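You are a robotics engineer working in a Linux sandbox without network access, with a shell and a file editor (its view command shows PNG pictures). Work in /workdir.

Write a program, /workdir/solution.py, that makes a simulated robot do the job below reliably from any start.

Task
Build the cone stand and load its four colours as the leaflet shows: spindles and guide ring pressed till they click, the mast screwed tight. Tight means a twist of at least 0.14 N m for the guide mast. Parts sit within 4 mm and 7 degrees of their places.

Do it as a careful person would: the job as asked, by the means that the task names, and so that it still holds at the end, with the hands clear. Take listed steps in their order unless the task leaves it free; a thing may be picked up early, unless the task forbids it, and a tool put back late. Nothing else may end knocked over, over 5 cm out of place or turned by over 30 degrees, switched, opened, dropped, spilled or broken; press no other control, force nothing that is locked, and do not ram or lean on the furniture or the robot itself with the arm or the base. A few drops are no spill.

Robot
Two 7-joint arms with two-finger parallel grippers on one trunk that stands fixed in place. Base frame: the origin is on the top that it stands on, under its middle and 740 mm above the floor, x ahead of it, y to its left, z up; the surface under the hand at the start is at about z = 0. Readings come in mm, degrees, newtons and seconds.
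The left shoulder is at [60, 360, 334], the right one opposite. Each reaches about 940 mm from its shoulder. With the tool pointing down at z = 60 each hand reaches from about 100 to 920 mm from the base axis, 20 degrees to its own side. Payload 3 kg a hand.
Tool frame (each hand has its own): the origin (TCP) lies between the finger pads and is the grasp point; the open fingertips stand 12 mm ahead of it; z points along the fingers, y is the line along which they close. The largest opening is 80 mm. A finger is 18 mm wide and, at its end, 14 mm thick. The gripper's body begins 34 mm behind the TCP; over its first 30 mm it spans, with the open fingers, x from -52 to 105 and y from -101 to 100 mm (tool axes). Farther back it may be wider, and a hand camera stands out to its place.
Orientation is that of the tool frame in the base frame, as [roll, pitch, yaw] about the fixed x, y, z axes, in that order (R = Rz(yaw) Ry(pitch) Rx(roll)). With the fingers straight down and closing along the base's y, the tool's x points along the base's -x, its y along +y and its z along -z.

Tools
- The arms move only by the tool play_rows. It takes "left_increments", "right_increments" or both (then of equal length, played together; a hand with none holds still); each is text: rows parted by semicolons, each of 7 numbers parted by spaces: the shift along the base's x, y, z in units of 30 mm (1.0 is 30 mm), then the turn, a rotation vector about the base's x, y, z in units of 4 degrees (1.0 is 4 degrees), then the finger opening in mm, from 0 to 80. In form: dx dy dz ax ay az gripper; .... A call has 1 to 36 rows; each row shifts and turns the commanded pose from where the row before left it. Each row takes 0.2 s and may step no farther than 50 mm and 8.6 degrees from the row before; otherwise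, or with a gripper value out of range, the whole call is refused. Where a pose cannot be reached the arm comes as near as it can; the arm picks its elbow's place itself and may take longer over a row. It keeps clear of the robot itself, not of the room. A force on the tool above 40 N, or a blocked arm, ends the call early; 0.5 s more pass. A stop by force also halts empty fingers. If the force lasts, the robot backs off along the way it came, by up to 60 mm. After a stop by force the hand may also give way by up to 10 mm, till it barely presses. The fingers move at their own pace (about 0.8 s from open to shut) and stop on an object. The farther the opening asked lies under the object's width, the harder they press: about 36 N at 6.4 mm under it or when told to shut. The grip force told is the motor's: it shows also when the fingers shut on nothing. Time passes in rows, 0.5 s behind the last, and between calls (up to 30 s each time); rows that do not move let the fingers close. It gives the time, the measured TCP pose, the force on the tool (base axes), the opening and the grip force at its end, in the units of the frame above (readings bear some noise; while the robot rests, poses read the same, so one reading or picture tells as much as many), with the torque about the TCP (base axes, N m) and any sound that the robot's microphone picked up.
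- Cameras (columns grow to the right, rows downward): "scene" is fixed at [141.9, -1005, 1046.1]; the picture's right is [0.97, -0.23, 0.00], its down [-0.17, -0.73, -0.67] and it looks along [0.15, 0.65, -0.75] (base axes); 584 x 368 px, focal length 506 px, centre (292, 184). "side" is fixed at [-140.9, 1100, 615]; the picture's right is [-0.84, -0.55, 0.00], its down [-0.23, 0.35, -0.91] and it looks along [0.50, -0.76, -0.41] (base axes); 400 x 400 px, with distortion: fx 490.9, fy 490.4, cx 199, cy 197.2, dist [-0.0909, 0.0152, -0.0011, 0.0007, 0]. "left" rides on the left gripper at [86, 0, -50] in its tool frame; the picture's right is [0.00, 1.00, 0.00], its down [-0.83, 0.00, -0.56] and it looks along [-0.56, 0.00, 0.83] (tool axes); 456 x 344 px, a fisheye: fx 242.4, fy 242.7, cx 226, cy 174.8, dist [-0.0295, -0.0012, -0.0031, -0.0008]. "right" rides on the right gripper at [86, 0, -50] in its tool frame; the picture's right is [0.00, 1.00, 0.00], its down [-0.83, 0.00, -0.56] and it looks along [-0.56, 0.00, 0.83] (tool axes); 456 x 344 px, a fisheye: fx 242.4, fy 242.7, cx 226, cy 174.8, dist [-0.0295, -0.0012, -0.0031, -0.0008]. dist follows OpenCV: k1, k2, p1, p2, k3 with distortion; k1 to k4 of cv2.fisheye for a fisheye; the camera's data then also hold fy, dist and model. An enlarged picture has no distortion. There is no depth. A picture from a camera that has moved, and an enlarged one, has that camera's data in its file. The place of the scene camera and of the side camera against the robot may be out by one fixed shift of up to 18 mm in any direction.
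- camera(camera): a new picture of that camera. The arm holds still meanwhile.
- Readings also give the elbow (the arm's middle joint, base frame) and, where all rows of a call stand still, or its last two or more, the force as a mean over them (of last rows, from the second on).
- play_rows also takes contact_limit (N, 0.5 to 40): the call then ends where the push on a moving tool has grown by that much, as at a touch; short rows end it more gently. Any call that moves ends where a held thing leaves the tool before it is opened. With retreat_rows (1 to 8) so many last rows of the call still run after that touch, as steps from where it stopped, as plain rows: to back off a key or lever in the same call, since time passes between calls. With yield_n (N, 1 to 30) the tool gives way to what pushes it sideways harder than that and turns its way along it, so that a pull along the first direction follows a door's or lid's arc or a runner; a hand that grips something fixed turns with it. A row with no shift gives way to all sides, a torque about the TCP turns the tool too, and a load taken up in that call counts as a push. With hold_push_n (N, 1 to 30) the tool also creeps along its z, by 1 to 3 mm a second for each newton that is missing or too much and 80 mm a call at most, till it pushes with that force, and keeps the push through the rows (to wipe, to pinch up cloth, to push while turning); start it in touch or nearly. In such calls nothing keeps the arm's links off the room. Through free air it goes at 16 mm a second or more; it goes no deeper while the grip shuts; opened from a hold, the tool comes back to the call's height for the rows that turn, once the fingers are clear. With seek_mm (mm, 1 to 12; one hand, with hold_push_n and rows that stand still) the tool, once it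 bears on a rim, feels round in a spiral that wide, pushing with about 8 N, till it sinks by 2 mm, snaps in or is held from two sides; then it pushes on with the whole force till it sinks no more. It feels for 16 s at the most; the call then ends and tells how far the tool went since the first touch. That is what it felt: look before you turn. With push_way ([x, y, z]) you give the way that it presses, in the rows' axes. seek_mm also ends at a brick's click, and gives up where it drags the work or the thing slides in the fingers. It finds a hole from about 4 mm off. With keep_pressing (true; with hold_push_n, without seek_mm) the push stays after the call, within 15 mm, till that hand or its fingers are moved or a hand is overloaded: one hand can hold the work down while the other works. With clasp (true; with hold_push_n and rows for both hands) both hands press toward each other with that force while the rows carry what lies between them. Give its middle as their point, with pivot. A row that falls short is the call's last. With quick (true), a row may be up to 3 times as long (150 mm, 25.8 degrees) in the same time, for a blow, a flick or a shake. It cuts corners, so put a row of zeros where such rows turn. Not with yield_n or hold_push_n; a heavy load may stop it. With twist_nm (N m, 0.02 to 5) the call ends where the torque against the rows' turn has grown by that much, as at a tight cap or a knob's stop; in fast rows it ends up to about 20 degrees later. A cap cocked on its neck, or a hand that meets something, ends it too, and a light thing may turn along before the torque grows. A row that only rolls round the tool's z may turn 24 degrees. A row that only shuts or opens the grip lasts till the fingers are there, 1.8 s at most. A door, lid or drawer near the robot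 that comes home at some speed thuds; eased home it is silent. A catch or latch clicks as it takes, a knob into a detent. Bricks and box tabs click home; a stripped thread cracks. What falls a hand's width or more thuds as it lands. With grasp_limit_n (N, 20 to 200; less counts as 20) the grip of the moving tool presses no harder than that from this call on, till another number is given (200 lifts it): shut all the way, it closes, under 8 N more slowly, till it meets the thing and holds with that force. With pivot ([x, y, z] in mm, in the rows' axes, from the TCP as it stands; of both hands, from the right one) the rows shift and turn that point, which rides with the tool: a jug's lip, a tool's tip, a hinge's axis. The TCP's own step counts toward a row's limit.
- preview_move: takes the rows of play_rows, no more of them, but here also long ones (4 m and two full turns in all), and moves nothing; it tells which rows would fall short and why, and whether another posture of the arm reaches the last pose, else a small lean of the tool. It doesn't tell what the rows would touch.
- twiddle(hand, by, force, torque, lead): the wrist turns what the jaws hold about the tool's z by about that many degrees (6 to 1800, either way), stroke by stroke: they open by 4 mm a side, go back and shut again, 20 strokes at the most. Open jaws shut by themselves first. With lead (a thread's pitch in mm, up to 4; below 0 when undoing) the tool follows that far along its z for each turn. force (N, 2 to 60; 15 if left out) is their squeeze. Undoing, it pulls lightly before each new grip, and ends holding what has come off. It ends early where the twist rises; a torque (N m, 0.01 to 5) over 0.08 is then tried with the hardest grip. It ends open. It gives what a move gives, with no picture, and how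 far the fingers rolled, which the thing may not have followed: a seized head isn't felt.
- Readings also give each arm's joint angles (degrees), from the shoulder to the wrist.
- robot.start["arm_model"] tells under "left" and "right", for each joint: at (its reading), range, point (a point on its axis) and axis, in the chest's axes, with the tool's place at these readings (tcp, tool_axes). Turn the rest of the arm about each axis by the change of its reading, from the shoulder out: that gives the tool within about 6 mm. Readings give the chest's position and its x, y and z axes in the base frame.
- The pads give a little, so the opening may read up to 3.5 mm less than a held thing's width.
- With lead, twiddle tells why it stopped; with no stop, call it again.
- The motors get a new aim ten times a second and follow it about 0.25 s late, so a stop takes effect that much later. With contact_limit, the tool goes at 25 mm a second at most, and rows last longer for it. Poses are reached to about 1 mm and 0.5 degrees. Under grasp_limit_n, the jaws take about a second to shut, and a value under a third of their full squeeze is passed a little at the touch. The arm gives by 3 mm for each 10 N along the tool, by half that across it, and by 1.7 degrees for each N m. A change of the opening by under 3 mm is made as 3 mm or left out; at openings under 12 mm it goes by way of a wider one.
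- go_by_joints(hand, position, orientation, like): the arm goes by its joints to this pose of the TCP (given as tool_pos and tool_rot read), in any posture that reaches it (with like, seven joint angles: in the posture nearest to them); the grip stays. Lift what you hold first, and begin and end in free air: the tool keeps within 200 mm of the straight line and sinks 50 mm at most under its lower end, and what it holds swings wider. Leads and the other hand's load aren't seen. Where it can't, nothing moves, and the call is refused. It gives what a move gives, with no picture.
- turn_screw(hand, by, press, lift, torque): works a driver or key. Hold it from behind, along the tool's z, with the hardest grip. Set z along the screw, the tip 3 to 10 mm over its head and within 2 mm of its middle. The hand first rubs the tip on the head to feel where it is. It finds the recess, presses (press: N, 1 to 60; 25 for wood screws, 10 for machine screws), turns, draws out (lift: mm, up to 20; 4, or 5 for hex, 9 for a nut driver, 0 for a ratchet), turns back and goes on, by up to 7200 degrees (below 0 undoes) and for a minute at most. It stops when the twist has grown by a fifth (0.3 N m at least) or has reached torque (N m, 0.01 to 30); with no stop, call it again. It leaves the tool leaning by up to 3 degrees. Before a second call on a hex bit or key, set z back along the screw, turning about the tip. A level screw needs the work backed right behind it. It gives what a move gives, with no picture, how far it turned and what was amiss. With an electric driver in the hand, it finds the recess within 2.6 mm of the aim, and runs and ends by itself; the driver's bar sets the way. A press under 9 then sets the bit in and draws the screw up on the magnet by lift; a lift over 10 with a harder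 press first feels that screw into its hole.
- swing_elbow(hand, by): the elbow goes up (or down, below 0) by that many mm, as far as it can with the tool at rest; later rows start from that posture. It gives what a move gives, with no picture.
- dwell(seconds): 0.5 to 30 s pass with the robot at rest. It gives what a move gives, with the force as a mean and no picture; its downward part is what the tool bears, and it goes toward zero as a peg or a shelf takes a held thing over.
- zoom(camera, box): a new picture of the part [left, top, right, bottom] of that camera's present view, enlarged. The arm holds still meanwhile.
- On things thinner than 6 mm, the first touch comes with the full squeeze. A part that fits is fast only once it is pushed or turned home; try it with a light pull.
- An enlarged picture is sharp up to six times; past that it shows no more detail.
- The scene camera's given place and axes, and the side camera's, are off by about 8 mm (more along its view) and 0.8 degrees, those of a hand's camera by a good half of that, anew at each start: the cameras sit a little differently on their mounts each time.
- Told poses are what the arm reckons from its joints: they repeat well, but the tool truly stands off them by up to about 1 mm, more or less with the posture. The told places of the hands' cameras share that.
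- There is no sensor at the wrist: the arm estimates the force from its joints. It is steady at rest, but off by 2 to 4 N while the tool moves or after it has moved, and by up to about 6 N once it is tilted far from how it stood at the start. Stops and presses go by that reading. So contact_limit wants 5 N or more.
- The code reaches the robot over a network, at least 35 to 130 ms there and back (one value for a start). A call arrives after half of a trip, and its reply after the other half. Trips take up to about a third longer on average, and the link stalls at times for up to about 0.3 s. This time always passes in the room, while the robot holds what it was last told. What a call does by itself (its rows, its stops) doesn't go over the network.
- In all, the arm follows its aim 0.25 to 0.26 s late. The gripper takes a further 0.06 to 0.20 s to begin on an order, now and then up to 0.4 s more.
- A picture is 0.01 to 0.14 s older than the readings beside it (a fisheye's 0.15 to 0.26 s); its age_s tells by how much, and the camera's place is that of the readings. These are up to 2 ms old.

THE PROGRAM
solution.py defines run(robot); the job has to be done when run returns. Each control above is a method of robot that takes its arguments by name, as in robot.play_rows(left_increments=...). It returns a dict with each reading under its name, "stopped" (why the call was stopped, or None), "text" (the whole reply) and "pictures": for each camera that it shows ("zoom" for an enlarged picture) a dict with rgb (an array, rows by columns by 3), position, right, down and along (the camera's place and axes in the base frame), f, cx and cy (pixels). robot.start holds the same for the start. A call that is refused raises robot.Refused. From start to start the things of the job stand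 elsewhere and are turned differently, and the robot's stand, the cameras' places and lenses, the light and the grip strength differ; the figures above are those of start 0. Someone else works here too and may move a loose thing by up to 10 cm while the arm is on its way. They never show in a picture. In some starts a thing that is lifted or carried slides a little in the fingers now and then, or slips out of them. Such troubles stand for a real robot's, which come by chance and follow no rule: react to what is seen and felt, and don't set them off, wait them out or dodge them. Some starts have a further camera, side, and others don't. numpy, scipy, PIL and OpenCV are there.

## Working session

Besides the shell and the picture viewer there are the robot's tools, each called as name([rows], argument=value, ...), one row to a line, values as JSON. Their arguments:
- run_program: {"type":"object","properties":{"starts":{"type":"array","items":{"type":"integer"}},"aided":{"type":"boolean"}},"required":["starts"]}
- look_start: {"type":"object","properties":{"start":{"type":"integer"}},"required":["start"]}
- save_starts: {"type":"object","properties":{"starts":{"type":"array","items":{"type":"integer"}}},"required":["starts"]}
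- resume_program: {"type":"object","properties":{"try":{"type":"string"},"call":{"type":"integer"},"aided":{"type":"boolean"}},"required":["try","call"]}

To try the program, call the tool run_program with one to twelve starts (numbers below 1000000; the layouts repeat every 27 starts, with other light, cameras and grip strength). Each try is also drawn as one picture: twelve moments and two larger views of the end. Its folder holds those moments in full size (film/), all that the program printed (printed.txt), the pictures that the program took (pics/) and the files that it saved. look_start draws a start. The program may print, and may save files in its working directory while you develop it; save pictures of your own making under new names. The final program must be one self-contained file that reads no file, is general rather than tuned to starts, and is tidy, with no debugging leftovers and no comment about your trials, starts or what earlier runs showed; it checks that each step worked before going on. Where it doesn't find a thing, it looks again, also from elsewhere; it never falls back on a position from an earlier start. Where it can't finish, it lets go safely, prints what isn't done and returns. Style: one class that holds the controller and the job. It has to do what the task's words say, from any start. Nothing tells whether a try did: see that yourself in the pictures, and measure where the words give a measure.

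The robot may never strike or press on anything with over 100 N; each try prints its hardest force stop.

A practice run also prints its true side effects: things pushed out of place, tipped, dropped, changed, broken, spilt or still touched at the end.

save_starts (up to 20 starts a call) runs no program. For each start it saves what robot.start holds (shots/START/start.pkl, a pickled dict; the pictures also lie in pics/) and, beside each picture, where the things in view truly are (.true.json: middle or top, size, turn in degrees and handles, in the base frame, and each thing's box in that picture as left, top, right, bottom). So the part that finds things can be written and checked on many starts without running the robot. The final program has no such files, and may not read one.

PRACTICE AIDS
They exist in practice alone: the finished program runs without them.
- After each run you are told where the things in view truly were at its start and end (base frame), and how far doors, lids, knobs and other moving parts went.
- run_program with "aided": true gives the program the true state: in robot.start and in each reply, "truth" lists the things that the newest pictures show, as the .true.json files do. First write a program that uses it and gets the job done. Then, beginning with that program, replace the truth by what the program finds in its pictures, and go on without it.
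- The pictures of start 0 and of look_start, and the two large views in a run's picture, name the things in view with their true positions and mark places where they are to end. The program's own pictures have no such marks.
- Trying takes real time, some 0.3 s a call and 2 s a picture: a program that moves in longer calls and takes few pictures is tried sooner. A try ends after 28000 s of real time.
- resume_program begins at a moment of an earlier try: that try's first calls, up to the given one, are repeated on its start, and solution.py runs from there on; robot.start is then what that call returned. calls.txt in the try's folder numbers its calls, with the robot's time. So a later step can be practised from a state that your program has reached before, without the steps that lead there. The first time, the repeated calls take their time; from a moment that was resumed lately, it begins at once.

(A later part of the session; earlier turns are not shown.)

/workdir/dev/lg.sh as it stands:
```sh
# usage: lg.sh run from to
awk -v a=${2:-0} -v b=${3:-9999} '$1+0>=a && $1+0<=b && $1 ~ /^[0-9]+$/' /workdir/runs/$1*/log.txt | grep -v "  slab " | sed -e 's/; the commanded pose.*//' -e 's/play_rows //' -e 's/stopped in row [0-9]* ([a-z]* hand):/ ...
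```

run_program(starts=[63,80,81,55,56,57,58,59,60,61])

```text
start 63: the program ran to its end; ended at 1108 s after 554 calls; force stops 0; side effects: none; picture: runs/029_start63/film.png
truly, at the start (base frame, mm): cone stand base middle [358.0, -19.0, 8.0], turned -93.0 degrees; felt pad middle [292.0, 304.0, 5.0], turned -74.0 degrees; red embroidery cone middle [421.0, -186.0, 50.0], turned -88.0 degrees; felt pad middle [303.0, 418.0, 5.0], turned -55.0 degrees; yellow embroidery cone middle [181.0, -213.0, 50.0], turned -123.0 degrees; felt pad middle [436.0, 311.0, 5.0], turned -109.0 degrees; green embroidery cone middle [471.0, -285.0, 50.0], turned -77.0 degrees; felt pad middle [421.0, 427.0, 5.0], turned -113.0 degrees; blue embroidery cone middle [276.0, -176.0, 50.0], turned -90.0 degrees; cone spindle middle [285.0, 214.0, 52.0], turned -103.0 degrees; cone spindle middle [334.0, 203.0, 52.0], turned -103.0 degrees; cone spindle middle [383.0, 192.0, 52.0], turned -103.0 degrees; cone spindle middle [431.0, 181.0, 52.0], turned -103.0 degrees; guide mast middle [480.0, 170.0, 95.0], turned -103.0 degrees; guide ring middle [203.0, -391.0, 13.0], turned -92.0 degrees; cone stand leaflet middle [654.0, -13.0, 133.0], turned -87.0 degrees
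truly, at the end (base frame, mm): cone stand base middle [358.0, -19.0, 8.0], turned -93.0 degrees; felt pad middle [312.0, 33.0, 20.0], turned -171.0 degrees; red embroidery cone middle [412.0, 27.0, 74.0], turned -32.0 degrees; felt pad middle [411.0, 28.0, 20.0], turned -74.0 degrees; yellow embroidery cone middle [406.0, -71.0, 74.0], turned -111.0 degrees; felt pad middle [306.0, -67.0, 20.0], turned 173.0 degrees; green embroidery cone middle [312.0, 33.0, 74.0], turned -19.0 degrees; felt pad middle [405.0, -71.0, 20.0], turned 152.0 degrees; blue embroidery cone middle [306.0, -67.0, 74.0], turned -108.0 degrees; cone spindle middle [306.0, -66.0, 47.0], turned -168.0 degrees; cone spindle middle [311.0, 34.0, 47.0], turned 42.0 degrees; cone spindle middle [406.0, -72.0, 47.0], turned -93.0 degrees; cone spindle middle [411.0, 28.0, 47.0], turned -49.0 degrees; guide mast middle [358.0, -19.0, 90.0], turned 161.0 degrees; guide ring middle [358.0, -19.0, 178.0], turned -2.0 degrees; hooped cloth middle [686.0, -492.0, 5.0], turned -89.0 degrees
Trying again: the right hand met something on its way down to the felt pad
The cone stand is built and loaded.

start 80: the program ran to its end; ended at 1069 s after 566 calls; force stops 0; side effects: none; picture: runs/029_start80/film.png
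truly, at the start (base frame, mm): cone stand base middle [325.0, 11.0, 8.0], turned -99.0 degrees; felt pad middle [184.0, 297.0, 5.0], turned -113.0 degrees; red embroidery cone middle [375.0, -154.0, 50.0], turned -83.0 degrees; felt pad middle [275.0, 299.0, 5.0], turned -108.0 degrees; yellow embroidery cone middle [164.0, -170.0, 50.0], turned -60.0 degrees; felt pad middle [395.0, 300.0, 5.0], turned -106.0 degrees; green embroidery cone middle [417.0, -249.0, 50.0], turned -123.0 degrees; felt pad middle [282.0, 422.0, 5.0], turned -92.0 degrees; blue embroidery cone middle [277.0, -174.0, 50.0], turned -84.0 degrees; cone spindle middle [296.0, 203.0, 52.0], turned -92.0 degrees; cone spindle middle [346.0, 201.0, 52.0], turned -92.0 degrees; cone spindle middle [396.0, 199.0, 52.0], turned -92.0 degrees; cone spindle middle [446.0, 198.0, 52.0], turned -92.0 degrees; guide mast middle [496.0, 196.0, 95.0], turned -92.0 degrees; guide ring middle [407.0, -446.0, 13.0], turned -96.0 degrees; yarn cake middle [740.0, -165.0, 550.0], turned -89.0 degrees
truly, at the end (base frame, mm): cone stand base middle [325.0, 11.0, 8.0], turned -99.0 degrees; felt pad middle [268.0, -31.0, 20.0], turned -174.0 degrees; red embroidery cone middle [383.0, 51.0, 74.0], turned -46.0 degrees; felt pad middle [283.0, 68.0, 20.0], turned 98.0 degrees; yellow embroidery cone middle [366.0, -46.0, 74.0], turned -100.0 degrees; felt pad middle [383.0, 53.0, 20.0], turned -129.0 degrees; green embroidery cone middle [283.0, 67.0, 74.0], turned -72.0 degrees; felt pad middle [367.0, -47.0, 20.0], turned -160.0 degrees; blue embroidery cone middle [267.0, -31.0, 74.0], turned -107.0 degrees; cone spindle middle [268.0, -31.0, 47.0], turned 6.0 degrees; cone spindle middle [284.0,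 68.0, 47.0], turned 36.0 degrees; cone spindle middle [367.0, -46.0, 48.0], turned -99.0 degrees; cone spindle middle [382.0, 52.0, 47.0], turned -54.0 degrees; guide mast middle [325.0, 11.0, 90.0], turned -83.0 degrees; guide ring middle [325.0, 11.0, 178.0], turned -7.0 degrees; yarn cake middle [740.0, -370.0, 550.0], turned -95.0 degrees
Trying again: the felt pad slipped out of the left hand
The cone stand is built and loaded.

start 81: the program ran to its end; ended at 969 s after 506 calls; force stops 0; side effects: none; picture: runs/029_start81/film.png
truly, at the start (base frame, mm): cone stand base middle [363.0, 11.0, 8.0], turned -85.0 degrees; felt pad middle [164.0, 253.0, 5.0], turned -68.0 degrees; red embroidery cone middle [445.0, -143.0, 50.0], turned -72.0 degrees; felt pad middle [298.0, 392.0, 5.0], turned -55.0 degrees; yellow embroidery cone middle [241.0, -270.0, 50.0], turned -78.0 degrees; felt pad middle [371.0, 291.0, 5.0], turned -83.0 degrees; green embroidery cone middle [464.0, -266.0, 50.0], turned -76.0 degrees; felt pad middle [487.0, 374.0, 5.0], turned -116.0 degrees; blue embroidery cone middle [329.0, -158.0, 50.0], turned -102.0 degrees; cone spindle middle [259.0, 206.0, 52.0], turned -98.0 degrees; cone spindle middle [309.0, 199.0, 52.0], turned -98.0 degrees; cone spindle middle [358.0, 192.0, 52.0], turned -98.0 degrees; cone spindle middle [408.0, 185.0, 52.0], turned -98.0 degrees; guide mast middle [457.0, 178.0, 95.0], turned -98.0 degrees; guide ring middle [270.0, -436.0, 13.0], turned -107.0 degrees; yarn cake middle [740.0, 1.0, 550.0], turned -86.0 degrees
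truly, at the end (base frame, mm): cone stand base middle [363.0, 11.0, 8.0], turned -85.0 degrees; felt pad middle [309.0, 57.0, 20.0], turned 153.0 degrees; red embroidery cone middle [409.0, 66.0, 74.0], turned -111.0 degrees; felt pad middle [417.0, -34.0, 20.0], turned -145.0 degrees; yellow embroidery cone middle [417.0, -35.0, 74.0], turned -58.0 degrees; felt pad middle [408.0, 65.0, 20.0], turned -94.0 degrees; green embroidery cone middle [309.0, 55.0, 74.0], turned -26.0 degrees; felt pad middle [318.0, -43.0, 20.0], turned 160.0 degrees; blue embroidery cone middle [318.0, -44.0, 74.0], turned -127.0 degrees; cone spindle middle [318.0, -43.0, 47.0], turned -144.0 degrees; cone spindle middle [309.0, 56.0, 47.0], turned 50.0 degrees; cone spindle middle [418.0, -34.0, 47.0], turned -85.0 degrees; cone spindle middle [409.0, 65.0, 47.0], turned -130.0 degrees; guide mast middle [363.0, 11.0, 90.0], turned -96.0 degrees; guide ring middle [363.0, 11.0, 178.0], turned -38.0 degrees; yarn cake middle [740.0, -165.0, 550.0], turned -89.0 degrees
Trying again: the felt pad slipped out of the left hand
The cone stand is built and loaded.

start 55: the program ran to its end; ended at 989 s after 503 calls; force stops 0; side effects: none; picture: runs/029_start55/film.png
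truly, at the start (base frame, mm): cone stand base middle [326.0, 19.0, 8.0], turned -71.0 degrees; felt pad middle [298.0, 281.0, 5.0], turned -91.0 degrees; red embroidery cone middle [412.0, -185.0, 50.0], turned -106.0 degrees; felt pad middle [278.0, 355.0, 5.0], turned -92.0 degrees; yellow embroidery cone middle [190.0, -255.0, 50.0], turned -71.0 degrees; felt pad middle [414.0, 297.0, 5.0], turned -56.0 degrees; green embroidery cone middle [401.0, -272.0, 50.0], turned -78.0 degrees; felt pad middle [381.0, 422.0, 5.0], turned -76.0 degrees; blue embroidery cone middle [284.0, -209.0, 50.0], turned -93.0 degrees; cone spindle middle [222.0, 191.0, 52.0], turned -91.0 degrees; cone spindle middle [272.0, 191.0, 52.0], turned -91.0 degrees; cone spindle middle [322.0, 190.0, 52.0], turned -91.0 degrees; cone spindle middle [372.0, 189.0, 52.0], turned -91.0 degrees; guide mast middle [422.0, 188.0, 95.0], turned -91.0 degrees; guide ring middle [273.0, -391.0, 13.0], turned -92.0 degrees; cone stand leaflet middle [592.0, -13.0, 133.0], turned -99.0 degrees
truly, at the end (base frame, mm): cone stand base middle [326.0, 19.0, 8.0], turned -71.0 degrees; felt pad middle [263.0, 50.0, 20.0], turned 169.0 degrees; red embroidery cone middle [357.0, 83.0, 74.0], turned -132.0 degrees; felt pad middle [358.0, 83.0, 20.0], turned -44.0 degrees; yellow embroidery cone middle [389.0, -12.0, 74.0], turned -37.0 degrees; felt pad middle [295.0, -44.0, 20.0], turned -114.0 degrees; green embroidery cone middle [262.0, 51.0, 74.0], turned 1.0 degrees; felt pad middle [389.0, -12.0, 20.0], turned -162.0 degrees; blue embroidery cone middle [295.0, -44.0, 74.0], turned -89.0 degrees; cone spindle middle [295.0, -44.0, 47.0], turned -116.0 degrees; cone spindle middle [263.0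, 50.0, 47.0], turned -25.0 degrees; cone spindle middle [390.0, -12.0, 47.0], turned 154.0 degrees; cone spindle middle [357.0, 83.0, 47.0], turned -26.0 degrees; guide mast middle [326.0, 19.0, 90.0], turned 171.0 degrees; guide ring middle [326.0, 19.0, 178.0], turned -28.0 degrees; yarn cake middle [740.0, -165.0, 550.0], turned -89.0 degrees
The cone stand is built and loaded.

start 56: the program ran to its end; ended at 957 s after 486 calls; force stops 0; side effects: none; picture: runs/029_start56/film.png
truly, at the start (base frame, mm): cone stand base middle [361.0, -3.0, 8.0], turned -77.0 degrees; felt pad middle [211.0, 314.0, 5.0], turned -69.0 degrees; red embroidery cone middle [363.0, -190.0, 50.0], turned -84.0 degrees; felt pad middle [309.0, 319.0, 5.0], turned -121.0 degrees; yellow embroidery cone middle [263.0, -277.0, 50.0], turned -111.0 degrees; felt pad middle [440.0, 302.0, 5.0], turned -80.0 degrees; green embroidery cone middle [467.0, -232.0, 50.0], turned -77.0 degrees; felt pad middle [401.0, 415.0, 5.0], turned -54.0 degrees; blue embroidery cone middle [232.0, -176.0, 50.0], turned -65.0 degrees; cone spindle middle [239.0, 192.0, 52.0], turned -87.0 degrees; cone spindle middle [289.0, 195.0, 52.0], turned -87.0 degrees; cone spindle middle [339.0, 197.0, 52.0], turned -87.0 degrees; cone spindle middle [389.0, 200.0, 52.0], turned -87.0 degrees; guide mast middle [439.0, 202.0, 95.0], turned -87.0 degrees; guide ring middle [446.0, -416.0, 13.0], turned -115.0 degrees; cone stand leaflet middle [631.0, -27.0, 133.0], turned -85.0 degrees
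truly, at the end (base frame, mm): cone stand base middle [361.0, -3.0, 8.0], turned -77.0 degrees; felt pad middle [399.0, 57.0, 20.0], turned -11.0 degrees; red embroidery cone middle [398.0, 56.0, 74.0], turned -101.0 degrees; felt pad middle [301.0, 35.0, 20.0], turned 87.0 degrees; yellow embroidery cone middle [419.0, -42.0, 74.0], turned -114.0 degrees; felt pad middle [421.0, -41.0, 20.0], turned -113.0 degrees; green embroidery cone middle [301.0, 34.0, 74.0], turned -20.0 degrees; felt pad middle [323.0, -62.0, 20.0], turned -147.0 degrees; blue embroidery cone middle [323.0, -62.0, 74.0], turned -67.0 degrees; cone spindle middle [323.0, -63.0, 47.0], turned -122.0 degrees; cone spindle middle [301.0, 35.0, 47.0], turned -31.0 degrees; cone spindle middle [420.0, -41.0, 47.0], turned 148.0 degrees; cone spindle middle [399.0, 57.0, 47.0], turned -123.0 degrees; guide mast middle [361.0, -3.0, 90.0], turned -91.0 degrees; guide ring middle [361.0, -3.0, 178.0], turned -33.0 degrees; yarn cake middle [740.0, -370.0, 550.0], turned -95.0 degrees
The cone stand is built and loaded.

start 57: the program ran to its end; ended at 1080 s after 543 calls; force stops 0; side effects: none; picture: runs/029_start57/film.png
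truly, at the start (base frame, mm): cone stand base middle [359.0, -6.0, 8.0], turned -86.0 degrees; felt pad middle [248.0, 296.0, 5.0], turned -82.0 degrees; red embroidery cone middle [405.0, -171.0, 50.0], turned -69.0 degrees; felt pad middle [319.0, 415.0, 5.0], turned -93.0 degrees; yellow embroidery cone middle [205.0, -291.0, 50.0], turned -57.0 degrees; felt pad middle [515.0, 256.0, 5.0], turned -54.0 degrees; green embroidery cone middle [396.0, -278.0, 50.0], turned -98.0 degrees; felt pad middle [423.0, 424.0, 5.0], turned -71.0 degrees; blue embroidery cone middle [279.0, -185.0, 50.0], turned -52.0 degrees; cone spindle middle [229.0, 183.0, 52.0], turned -82.0 degrees; cone spindle middle [279.0, 190.0, 52.0], turned -82.0 degrees; cone spindle middle [328.0, 197.0, 52.0], turned -82.0 degrees; cone spindle middle [378.0, 204.0, 52.0], turned -82.0 degrees; guide mast middle [427.0, 211.0, 95.0], turned -82.0 degrees; guide ring middle [369.0, -410.0, 13.0], turned -91.0 degrees; cone stand leaflet middle [638.0, -43.0, 133.0], turned -98.0 degrees
truly, at the end (base frame, mm): cone stand base middle [359.0, -6.0, 8.0], turned -86.0 degrees; felt pad middle [406.0, 48.0, 20.0], turned -65.0 degrees; red embroidery cone middle [405.0, 49.0, 74.0], turned -12.0 degrees; felt pad middle [312.0, -58.0, 20.0], turned 169.0 degrees; yellow embroidery cone middle [413.0, -53.0, 74.0], turned -22.0 degrees; felt pad middle [306.0, 41.0, 20.0], turned -80.0 degrees; green embroidery cone middle [305.0, 40.0, 74.0], turned -33.0 degrees; felt pad middle [412.0, -51.0, 20.0], turned -173.0 degrees; blue embroidery cone middle [312.0, -59.0, 74.0], turned -63.0 degrees; cone spindle middle [312.0, -59.0, 47.0], turned -117.0 degrees; cone spindle middle [306.0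, 41.0, 47.0], turned 49.0 degrees; cone spindle middle [412.0, -52.0, 47.0], turned -104.0 degrees; cone spindle middle [406.0, 47.0, 47.0], turned -41.0 degrees; guide mast middle [359.0, -6.0, 90.0], turned -83.0 degrees; guide ring middle [359.0, -6.0, 178.0], turned -42.0 degrees; hooped cloth middle [685.0, -492.0, 5.0], turned -89.0 degrees
Trying again: the red cone slipped out of the left hand
The cone stand is built and loaded.

start 58: the program ran to its end; ended at 1156 s after 579 calls; force stops 0; side effects: none; picture: runs/029_start58/film.png
truly, at the start (base frame, mm): cone stand base middle [368.0, 7.0, 8.0], turned -110.0 degrees; felt pad middle [300.0, 289.0, 5.0], turned -95.0 degrees; red embroidery cone middle [405.0, -175.0, 50.0], turned -87.0 degrees; felt pad middle [298.0, 380.0, 5.0], turned -78.0 degrees; yellow embroidery cone middle [319.0, -259.0, 50.0], turned -93.0 degrees; felt pad middle [441.0, 299.0, 5.0], turned -68.0 degrees; green embroidery cone middle [440.0, -268.0, 50.0], turned -54.0 degrees; felt pad middle [380.0, 415.0, 5.0], turned -83.0 degrees; blue embroidery cone middle [304.0, -167.0, 50.0], turned -85.0 degrees; cone spindle middle [217.0, 210.0, 52.0], turned -99.0 degrees; cone spindle middle [267.0, 202.0, 52.0], turned -99.0 degrees; cone spindle middle [316.0, 195.0, 52.0], turned -99.0 degrees; cone spindle middle [366.0, 187.0, 52.0], turned -99.0 degrees; guide mast middle [415.0, 180.0, 95.0], turned -99.0 degrees; guide ring middle [278.0, -417.0, 13.0], turned -113.0 degrees; cone stand leaflet middle [647.0, 53.0, 133.0], turned -87.0 degrees
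truly, at the end (base frame, mm): cone stand base middle [368.0, 6.0, 8.0], turned -110.0 degrees; felt pad middle [337.0, 71.0, 20.0], turned 173.0 degrees; red embroidery cone middle [432.0, 35.0, 74.0], turned -46.0 degrees; felt pad middle [399.0, -57.0, 20.0], turned 145.0 degrees; yellow embroidery cone middle [399.0, -59.0, 74.0], turned -147.0 degrees; felt pad middle [305.0, -24.0, 20.0], turned 121.0 degrees; green embroidery cone middle [338.0, 69.0, 74.0], turned -13.0 degrees; felt pad middle [432.0, 36.0, 20.0], turned -118.0 degrees; blue embroidery cone middle [305.0, -25.0, 74.0], turned -44.0 degrees; cone spindle middle [304.0, -24.0, 47.0], turned 175.0 degrees; cone spindle middle [338.0, 70.0, 47.0], turned -63.0 degrees; cone spindle middle [398.0, -58.0, 47.0], turned -95.0 degrees; cone spindle middle [432.0, 37.0, 47.0], turned -65.0 degrees; guide mast middle [368.0, 6.0, 90.0], turned -93.0 degrees; guide ring middle [368.0, 6.0, 178.0], turned -63.0 degrees; yarn cake middle [740.0, -370.0, 550.0], turned -95.0 degrees
Trying again: the spindle's tip or its hole is not clear
Trying again: the spindle's tip or its hole is not clear
Trying again: the spindle's tip or its hole is not clear
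Trying again: the spindle slipped out of the left hand
The cone stand is built and loaded.

start 59: the program ran to its end; ended at 975 s after 498 calls; force stops 0; side effects: none; picture: runs/029_start59/film.png
truly, at the start (base frame, mm): cone stand base middle [310.0, 38.0, 8.0], turned -93.0 degrees; felt pad middle [230.0, 305.0, 5.0], turned -83.0 degrees; red embroidery cone middle [399.0, -155.0, 50.0], turned -66.0 degrees; felt pad middle [283.0, 408.0, 5.0], turned -78.0 degrees; yellow embroidery cone middle [201.0, -241.0, 50.0], turned -101.0 degrees; felt pad middle [498.0, 301.0, 5.0], turned -66.0 degrees; green embroidery cone middle [356.0, -250.0, 50.0], turned -117.0 degrees; felt pad middle [500.0, 398.0, 5.0], turned -81.0 degrees; blue embroidery cone middle [215.0, -112.0, 50.0], turned -76.0 degrees; cone spindle middle [294.0, 214.0, 52.0], turned -91.0 degrees; cone spindle middle [344.0, 214.0, 52.0], turned -91.0 degrees; cone spindle middle [394.0, 213.0, 52.0], turned -91.0 degrees; cone spindle middle [444.0, 212.0, 52.0], turned -91.0 degrees; guide mast middle [493.0, 211.0, 95.0], turned -91.0 degrees; guide ring middle [327.0, -436.0, 13.0], turned -56.0 degrees; cone stand leaflet middle [574.0, -56.0, 133.0], turned -94.0 degrees
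truly, at the end (base frame, mm): cone stand base middle [310.0, 38.0, 8.0], turned -93.0 degrees; felt pad middle [363.0, 85.0, 20.0], turned -72.0 degrees; red embroidery cone middle [363.0, 85.0, 74.0], turned -10.0 degrees; felt pad middle [358.0, -14.0, 20.0], turned 174.0 degrees; yellow embroidery cone middle [358.0, -15.0, 74.0], turned -88.0 degrees; felt pad middle [258.0, -9.0, 20.0], turned -100.0 degrees; green embroidery cone middle [264.0, 90.0, 74.0], turned 46.0 degrees; felt pad middle [263.0, 90.0, 20.0], turned 67.0 degrees; blue embroidery cone middle [259.0, -10.0, 74.0], turned -95.0 degrees; cone spindle middle [258.0, -10.0, 47.0], turned -153.0 degrees; cone spindle middle [263.0, 90.0, 47.0], turned 42.0 degrees; cone spindle middle [358.0, -15.0, 48.0], turned -93.0 degrees; cone spindle middle [363.0, 85.0, 47.0], turned -18.0 degrees; guide mast middle [310.0, 38.0, 90.0], turned -63.0 degrees; guide ring middle [310.0, 38.0, 178.0], turned -4.0 degrees; yarn cake middle [740.0, -370.0, 550.0], turned -95.0 degrees
The cone stand is built and loaded.

start 60: the program ran to its end; ended at 1085 s after 523 calls; force stops 0; side effects: none; picture: runs/029_start60/film.png
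truly, at the start (base frame, mm): cone stand base middle [362.0, 31.0, 8.0], turned -96.0 degrees; felt pad middle [254.0, 301.0, 5.0], turned -102.0 degrees; red embroidery cone middle [435.0, -173.0, 50.0], turned -64.0 degrees; felt pad middle [290.0, 399.0, 5.0], turned -108.0 degrees; yellow embroidery cone middle [176.0, -244.0, 50.0], turned -106.0 degrees; felt pad middle [453.0, 305.0, 5.0], turned -122.0 degrees; green embroidery cone middle [291.0, -245.0, 50.0], turned -79.0 degrees; felt pad middle [489.0, 397.0, 5.0], turned -73.0 degrees; blue embroidery cone middle [156.0, -61.0, 50.0], turned -93.0 degrees; cone spindle middle [221.0, 203.0, 52.0], turned -94.0 degrees; cone spindle middle [271.0, 200.0, 52.0], turned -94.0 degrees; cone spindle middle [321.0, 197.0, 52.0], turned -94.0 degrees; cone spindle middle [371.0, 194.0, 52.0], turned -94.0 degrees; guide mast middle [421.0, 191.0, 95.0], turned -94.0 degrees; guide ring middle [228.0, -408.0, 13.0], turned -88.0 degrees; cone stand leaflet middle [590.0, -50.0, 133.0], turned -90.0 degrees
truly, at the end (base frame, mm): cone stand base middle [362.0, 31.0, 8.0], turned -96.0 degrees; felt pad middle [417.0, 75.0, 20.0], turned -63.0 degrees; red embroidery cone middle [418.0, 74.0, 74.0], turned -39.0 degrees; felt pad middle [406.0, -24.0, 20.0], turned -129.0 degrees; yellow embroidery cone middle [406.0, -25.0, 74.0], turned -67.0 degrees; felt pad middle [317.0, 86.0, 20.0], turned 172.0 degrees; green embroidery cone middle [318.0, 85.0, 74.0], turned -10.0 degrees; felt pad middle [307.0, -14.0, 20.0], turned -169.0 degrees; blue embroidery cone middle [306.0, -13.0, 74.0], turned -113.0 degrees; cone spindle middle [307.0, -13.0, 47.0], turned -141.0 degrees; cone spindle middle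 [318.0, 86.0, 47.0], turned 39.0 degrees; cone spindle middle [406.0, -24.0, 47.0], turned -96.0 degrees; cone spindle middle [417.0, 75.0, 47.0], turned -142.0 degrees; guide mast middle [362.0, 31.0, 90.0], turned -160.0 degrees; guide ring middle [362.0, 31.0, 178.0], turned -4.0 degrees; yarn cake middle [740.0, -165.0, 550.0], turned -89.0 degrees
The cone stand is built and loaded.

start 61: the program ran to its end; ended at 1293 s after 702 calls; force stops 0; side effects: none; picture: runs/029_start61/film.png
truly, at the start (base frame, mm): cone stand base middle [292.0, -2.0, 8.0], turned -108.0 degrees; felt pad middle [304.0, 312.0, 5.0], turned -100.0 degrees; red embroidery cone middle [445.0, -190.0, 50.0], turned -68.0 degrees; felt pad middle [216.0, 313.0, 5.0], turned -80.0 degrees; yellow embroidery cone middle [198.0, -245.0, 50.0], turned -95.0 degrees; felt pad middle [468.0, 309.0, 5.0], turned -88.0 degrees; green embroidery cone middle [409.0, -275.0, 50.0], turned -92.0 degrees; felt pad middle [498.0, 407.0, 5.0], turned -107.0 degrees; blue embroidery cone middle [296.0, -198.0, 50.0], turned -88.0 degrees; cone spindle middle [238.0, 176.0, 52.0], turned -79.0 degrees; cone spindle middle [288.0, 186.0, 52.0], turned -79.0 degrees; cone spindle middle [337.0, 195.0, 52.0], turned -79.0 degrees; cone spindle middle [386.0, 204.0, 52.0], turned -79.0 degrees; guide mast middle [435.0, 214.0, 95.0], turned -79.0 degrees; guide ring middle [224.0, -435.0, 13.0], turned -123.0 degrees; yarn cake middle [740.0, -165.0, 550.0], turned -89.0 degrees
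truly, at the end (base frame, mm): cone stand base middle [293.0, -1.0, 8.0], turned -108.0 degrees; felt pad middle [325.0, -64.0, 20.0], turned -102.0 degrees; red embroidery cone middle [356.0, 30.0, 74.0], turned -26.0 degrees; felt pad middle [355.0, 31.0, 20.0], turned -54.0 degrees; yellow embroidery cone middle [325.0, -65.0, 74.0], turned -97.0 degrees; felt pad middle [260.0, 62.0, 20.0], turned 29.0 degrees; green embroidery cone middle [261.0, 60.0, 74.0], turned -50.0 degrees; felt pad middle [229.0, -34.0, 20.0], turned 147.0 degrees; blue embroidery cone middle [230.0, -34.0, 74.0], turned -135.0 degrees; cone spindle middle [230.0, -34.0, 47.0], turned 13.0 degrees; cone spindle middle [260.0, 61.0, 47.0], turned 28.0 degrees; cone spindle middle [325.0, -64.0, 47.0], turned -39.0 degrees; cone spindle middle [356.0, 31.0, 47.0], turned -63.0 degrees; guide mast middle [293.0, -1.0, 90.0], turned -94.0 degrees; guide ring middle [293.0, -1.0, 178.0], turned -18.0 degrees; yarn cake middle [740.0, -370.0, 550.0], turned -95.0 degrees
Trying again: the spindle touched down early
Trying again: the spindle slipped out of the right hand
Trying again: the spindle did not find its hole
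The cone stand is built and loaded.
```

```bash
cd /workdir; cp solution.py dev/good_029.py; for s in 63 58 61; do echo == $s; n=$(grep -m1 TROUBLE runs/029_start$s/log.txt | awk '{print $1}'); m=$(grep TROUBLE runs/029_start$s/log.txt | tail -1 | awk '{print $1}'); W=170 sh dev/lg.sh 029_start$s $((n-14)) $((m+12)) | grep -v "off pose" | awk '/TOUCH/{t++; if(t>3)next} !/TOUCH/{t=0} {print}'; done
```

```text
== 63
318 close [292.8 304.5 0. ] 0.73 
320 ! right t=687 [293.1 305.2 20.6] F [0.4, -0.1, 4.5] T [-0.06, -0.44, 0.14] w 74.2 0.0 TOUCH
320 TROUBLE grasp the right hand met something on its way down to the felt pad fit 0.73
321 GRIP felt pad [292.8 304.5 0. ] right 225 0 4 c29 t=692
328 refound True [('f', array([343.1, 279.4, 0. ]))]
328 GRIP felt pad [343.1 279.4 0. ] right 240 0 4 c0 t=704
== 58
211 picked 12.9 35.2
214 hold spindle [-36. 0.7 43.9] 42.4 0.65 w 12.9 35.9
214 to plate [-50. -50.] 0.0 [70.1 42.4]
221 refound False [('r', array([ 404.1, -176.5, 0. ])), ('y', array([ 317.9, -260.6, 0. ])), ('b', array([ 304. , -168.1, 0. ]))]
222 hold spindle [-38.1 -0. 47.1] 41.1 0.66 w 12.9 35.8
223 TROUBLE sight_pin the spindle's tip or its hole is not clear fit 0.56
226 hold spindle [-38.7 -0. 47.4] 41.3 0.73 w 12.9 36.3
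226 to plate [-50. -50.] 0.0 [-19.2 41.3]
229 refound False [('y', array([ 317.9, -260.6, 0. ]))]
230 hold spindle [-37.6 -0.2 45.6] 41.4 0.66 w 12.9 36.3
231 TROUBLE sight_pin the spindle's tip or its hole is not clear fit 0.64
234 hold spindle [-38.9 -1. 46. ] 41.7 0.71 w 12.9 35.9
234 to plate [-50. -50.] 0.0 [25.5 41.7]
237 refound False [('y', array([ 317.9, -260.6, 0. ]))]
238 hold spindle [-40.6 -0.5 47.5] 41.5 0.68 w 12.9 35.8
239 TROUBLE sight_pin the spindle's tip or its hole is not clear fit 0.58
242 hold spindle [-40.6 -0.3 48.3] 41.0 0.77 w 12.9 35.9
242 to plate [-50. -50.] 0.0 [70.3 41. ]
243 ! left t=509 [302.8 -24.6 125.8] F [-1.1, -0.6, 2.0] T [-0.02, -0.04, 0.0] w 0.0 27.8 the held thing left the tool
244 TROUBLE lose the spindle slipped out of the left hand fit 0.77
== 61
155 picked 13.2 41.0
158 hold spindle [ 9.1 -0.1 57.8] -11.0 0.86 w 13.2 40.9
158 to plate [ 50. -50.] 0.0 [311.7 -11. ]
163 refound False [('r', array([ 446. , -191.8, 0. ])), ('y', array([ 199.3, -246.6, 0. ])), ('g', array([ 409.9, -276.8, 0. ]))]
164 hold spindle [12.3 0.1 57.1] -14.1 0.84 w 13.2 41.5
165 pin hole [0. 0.7 0. ] tip 0.77 [12.5 0.1 57.1]
167 ! right t=401 [326.9 -67.3 101.5] F [-0.2, 0.9, 5.5] T [-0.14, 0.01, -0.16] w 0.0 30.9 heard: snap | TOUCH
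167 TROUBLE set_down the spindle touched down early fit 0.77
170 TROUBLE lose the spindle slipped out of the right hand fit 0.77
202 FOUND spindle [321.6 -67.1 20.2] [0.11, 0.08, 0.99] None 0.40 
202 GRIP spindle [321.6 -67.1 20.2] [0.11, 0.08, 0.99] left 52 32 56 c4 t=472
208 refound False [('y', array([ 199.3, -246.6, 0. ])), ('b', array([ 296.4, -199.9, 0. ]))]
209 close [326.8 -63.7 19.9] 0.55 
213 picked 12.9 40.1
214 ! left t=497 [327. -61.6 123.4] F [2.2, -0.3, 2.6] T [0.08, 0.17, -0.24] w 12.9 41.2 heard: pop
216 hold spindle [-38.9 0.8 56.9] 34.4 0.71 w 12.9 41.0
216 to plate [ 50. -50.] 0.0 [161.7 34.4]
219 refound False [('r', array([ 446. , -191.8, 0. ])), ('g', array([ 409.9, -276.8, 0. ]))]
220 hold spindle [-38.3 1.2 53.9] 35.0 0.63 w 12.9 41.3
221 pin hole [ 0. -0.3 0. ] tip 0.61 [-38.9 1.4 53.5]
226 ! left t=512 [324.7 -64.7 80.2] F [0.6, 1.3, 1.6] T [0.05, 0.01, 0.02] w 12.9 40.9 TOUCH
230 ! left t=516 [325.5 -64.6 80.5] F [-1.3, 0.3, 1.8] T [0.03, -0.04, 0.03] w 12.9 40.7 TOUCH
234 ! left t=521 [325.1 -63.4 80.4] F [0.6, -0.8, 3.1] T [0.0, -0.08, -0.05] w 12.9 40.7 TOUCH
340 TROUBLE set_down the spindle did not find its hole fit 0.61
343 hold spindle [-39.5 1. 56.2] 33.6 0.72 w 12.9 40.8
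343 to plate [ 50. -50.] 0.0 [87.2 33.6]
346 refound False [('r', array([ 446. , -191.8, 0. ])), ('y', array([ 199.3, -246.6, 0. ])), ('g', array([ 409.9, -276.8, 0. ])), ('b', array([ 296.4, -199.9, 0. ]))]
347 hold spindle [-42.3 1.7 61.3] 31.4 0.77 w 12.9 40.9
348 pin hole [ 0.3 -0.1 0. ] tip 0.74 [-42.4 1.6 61.2]
```

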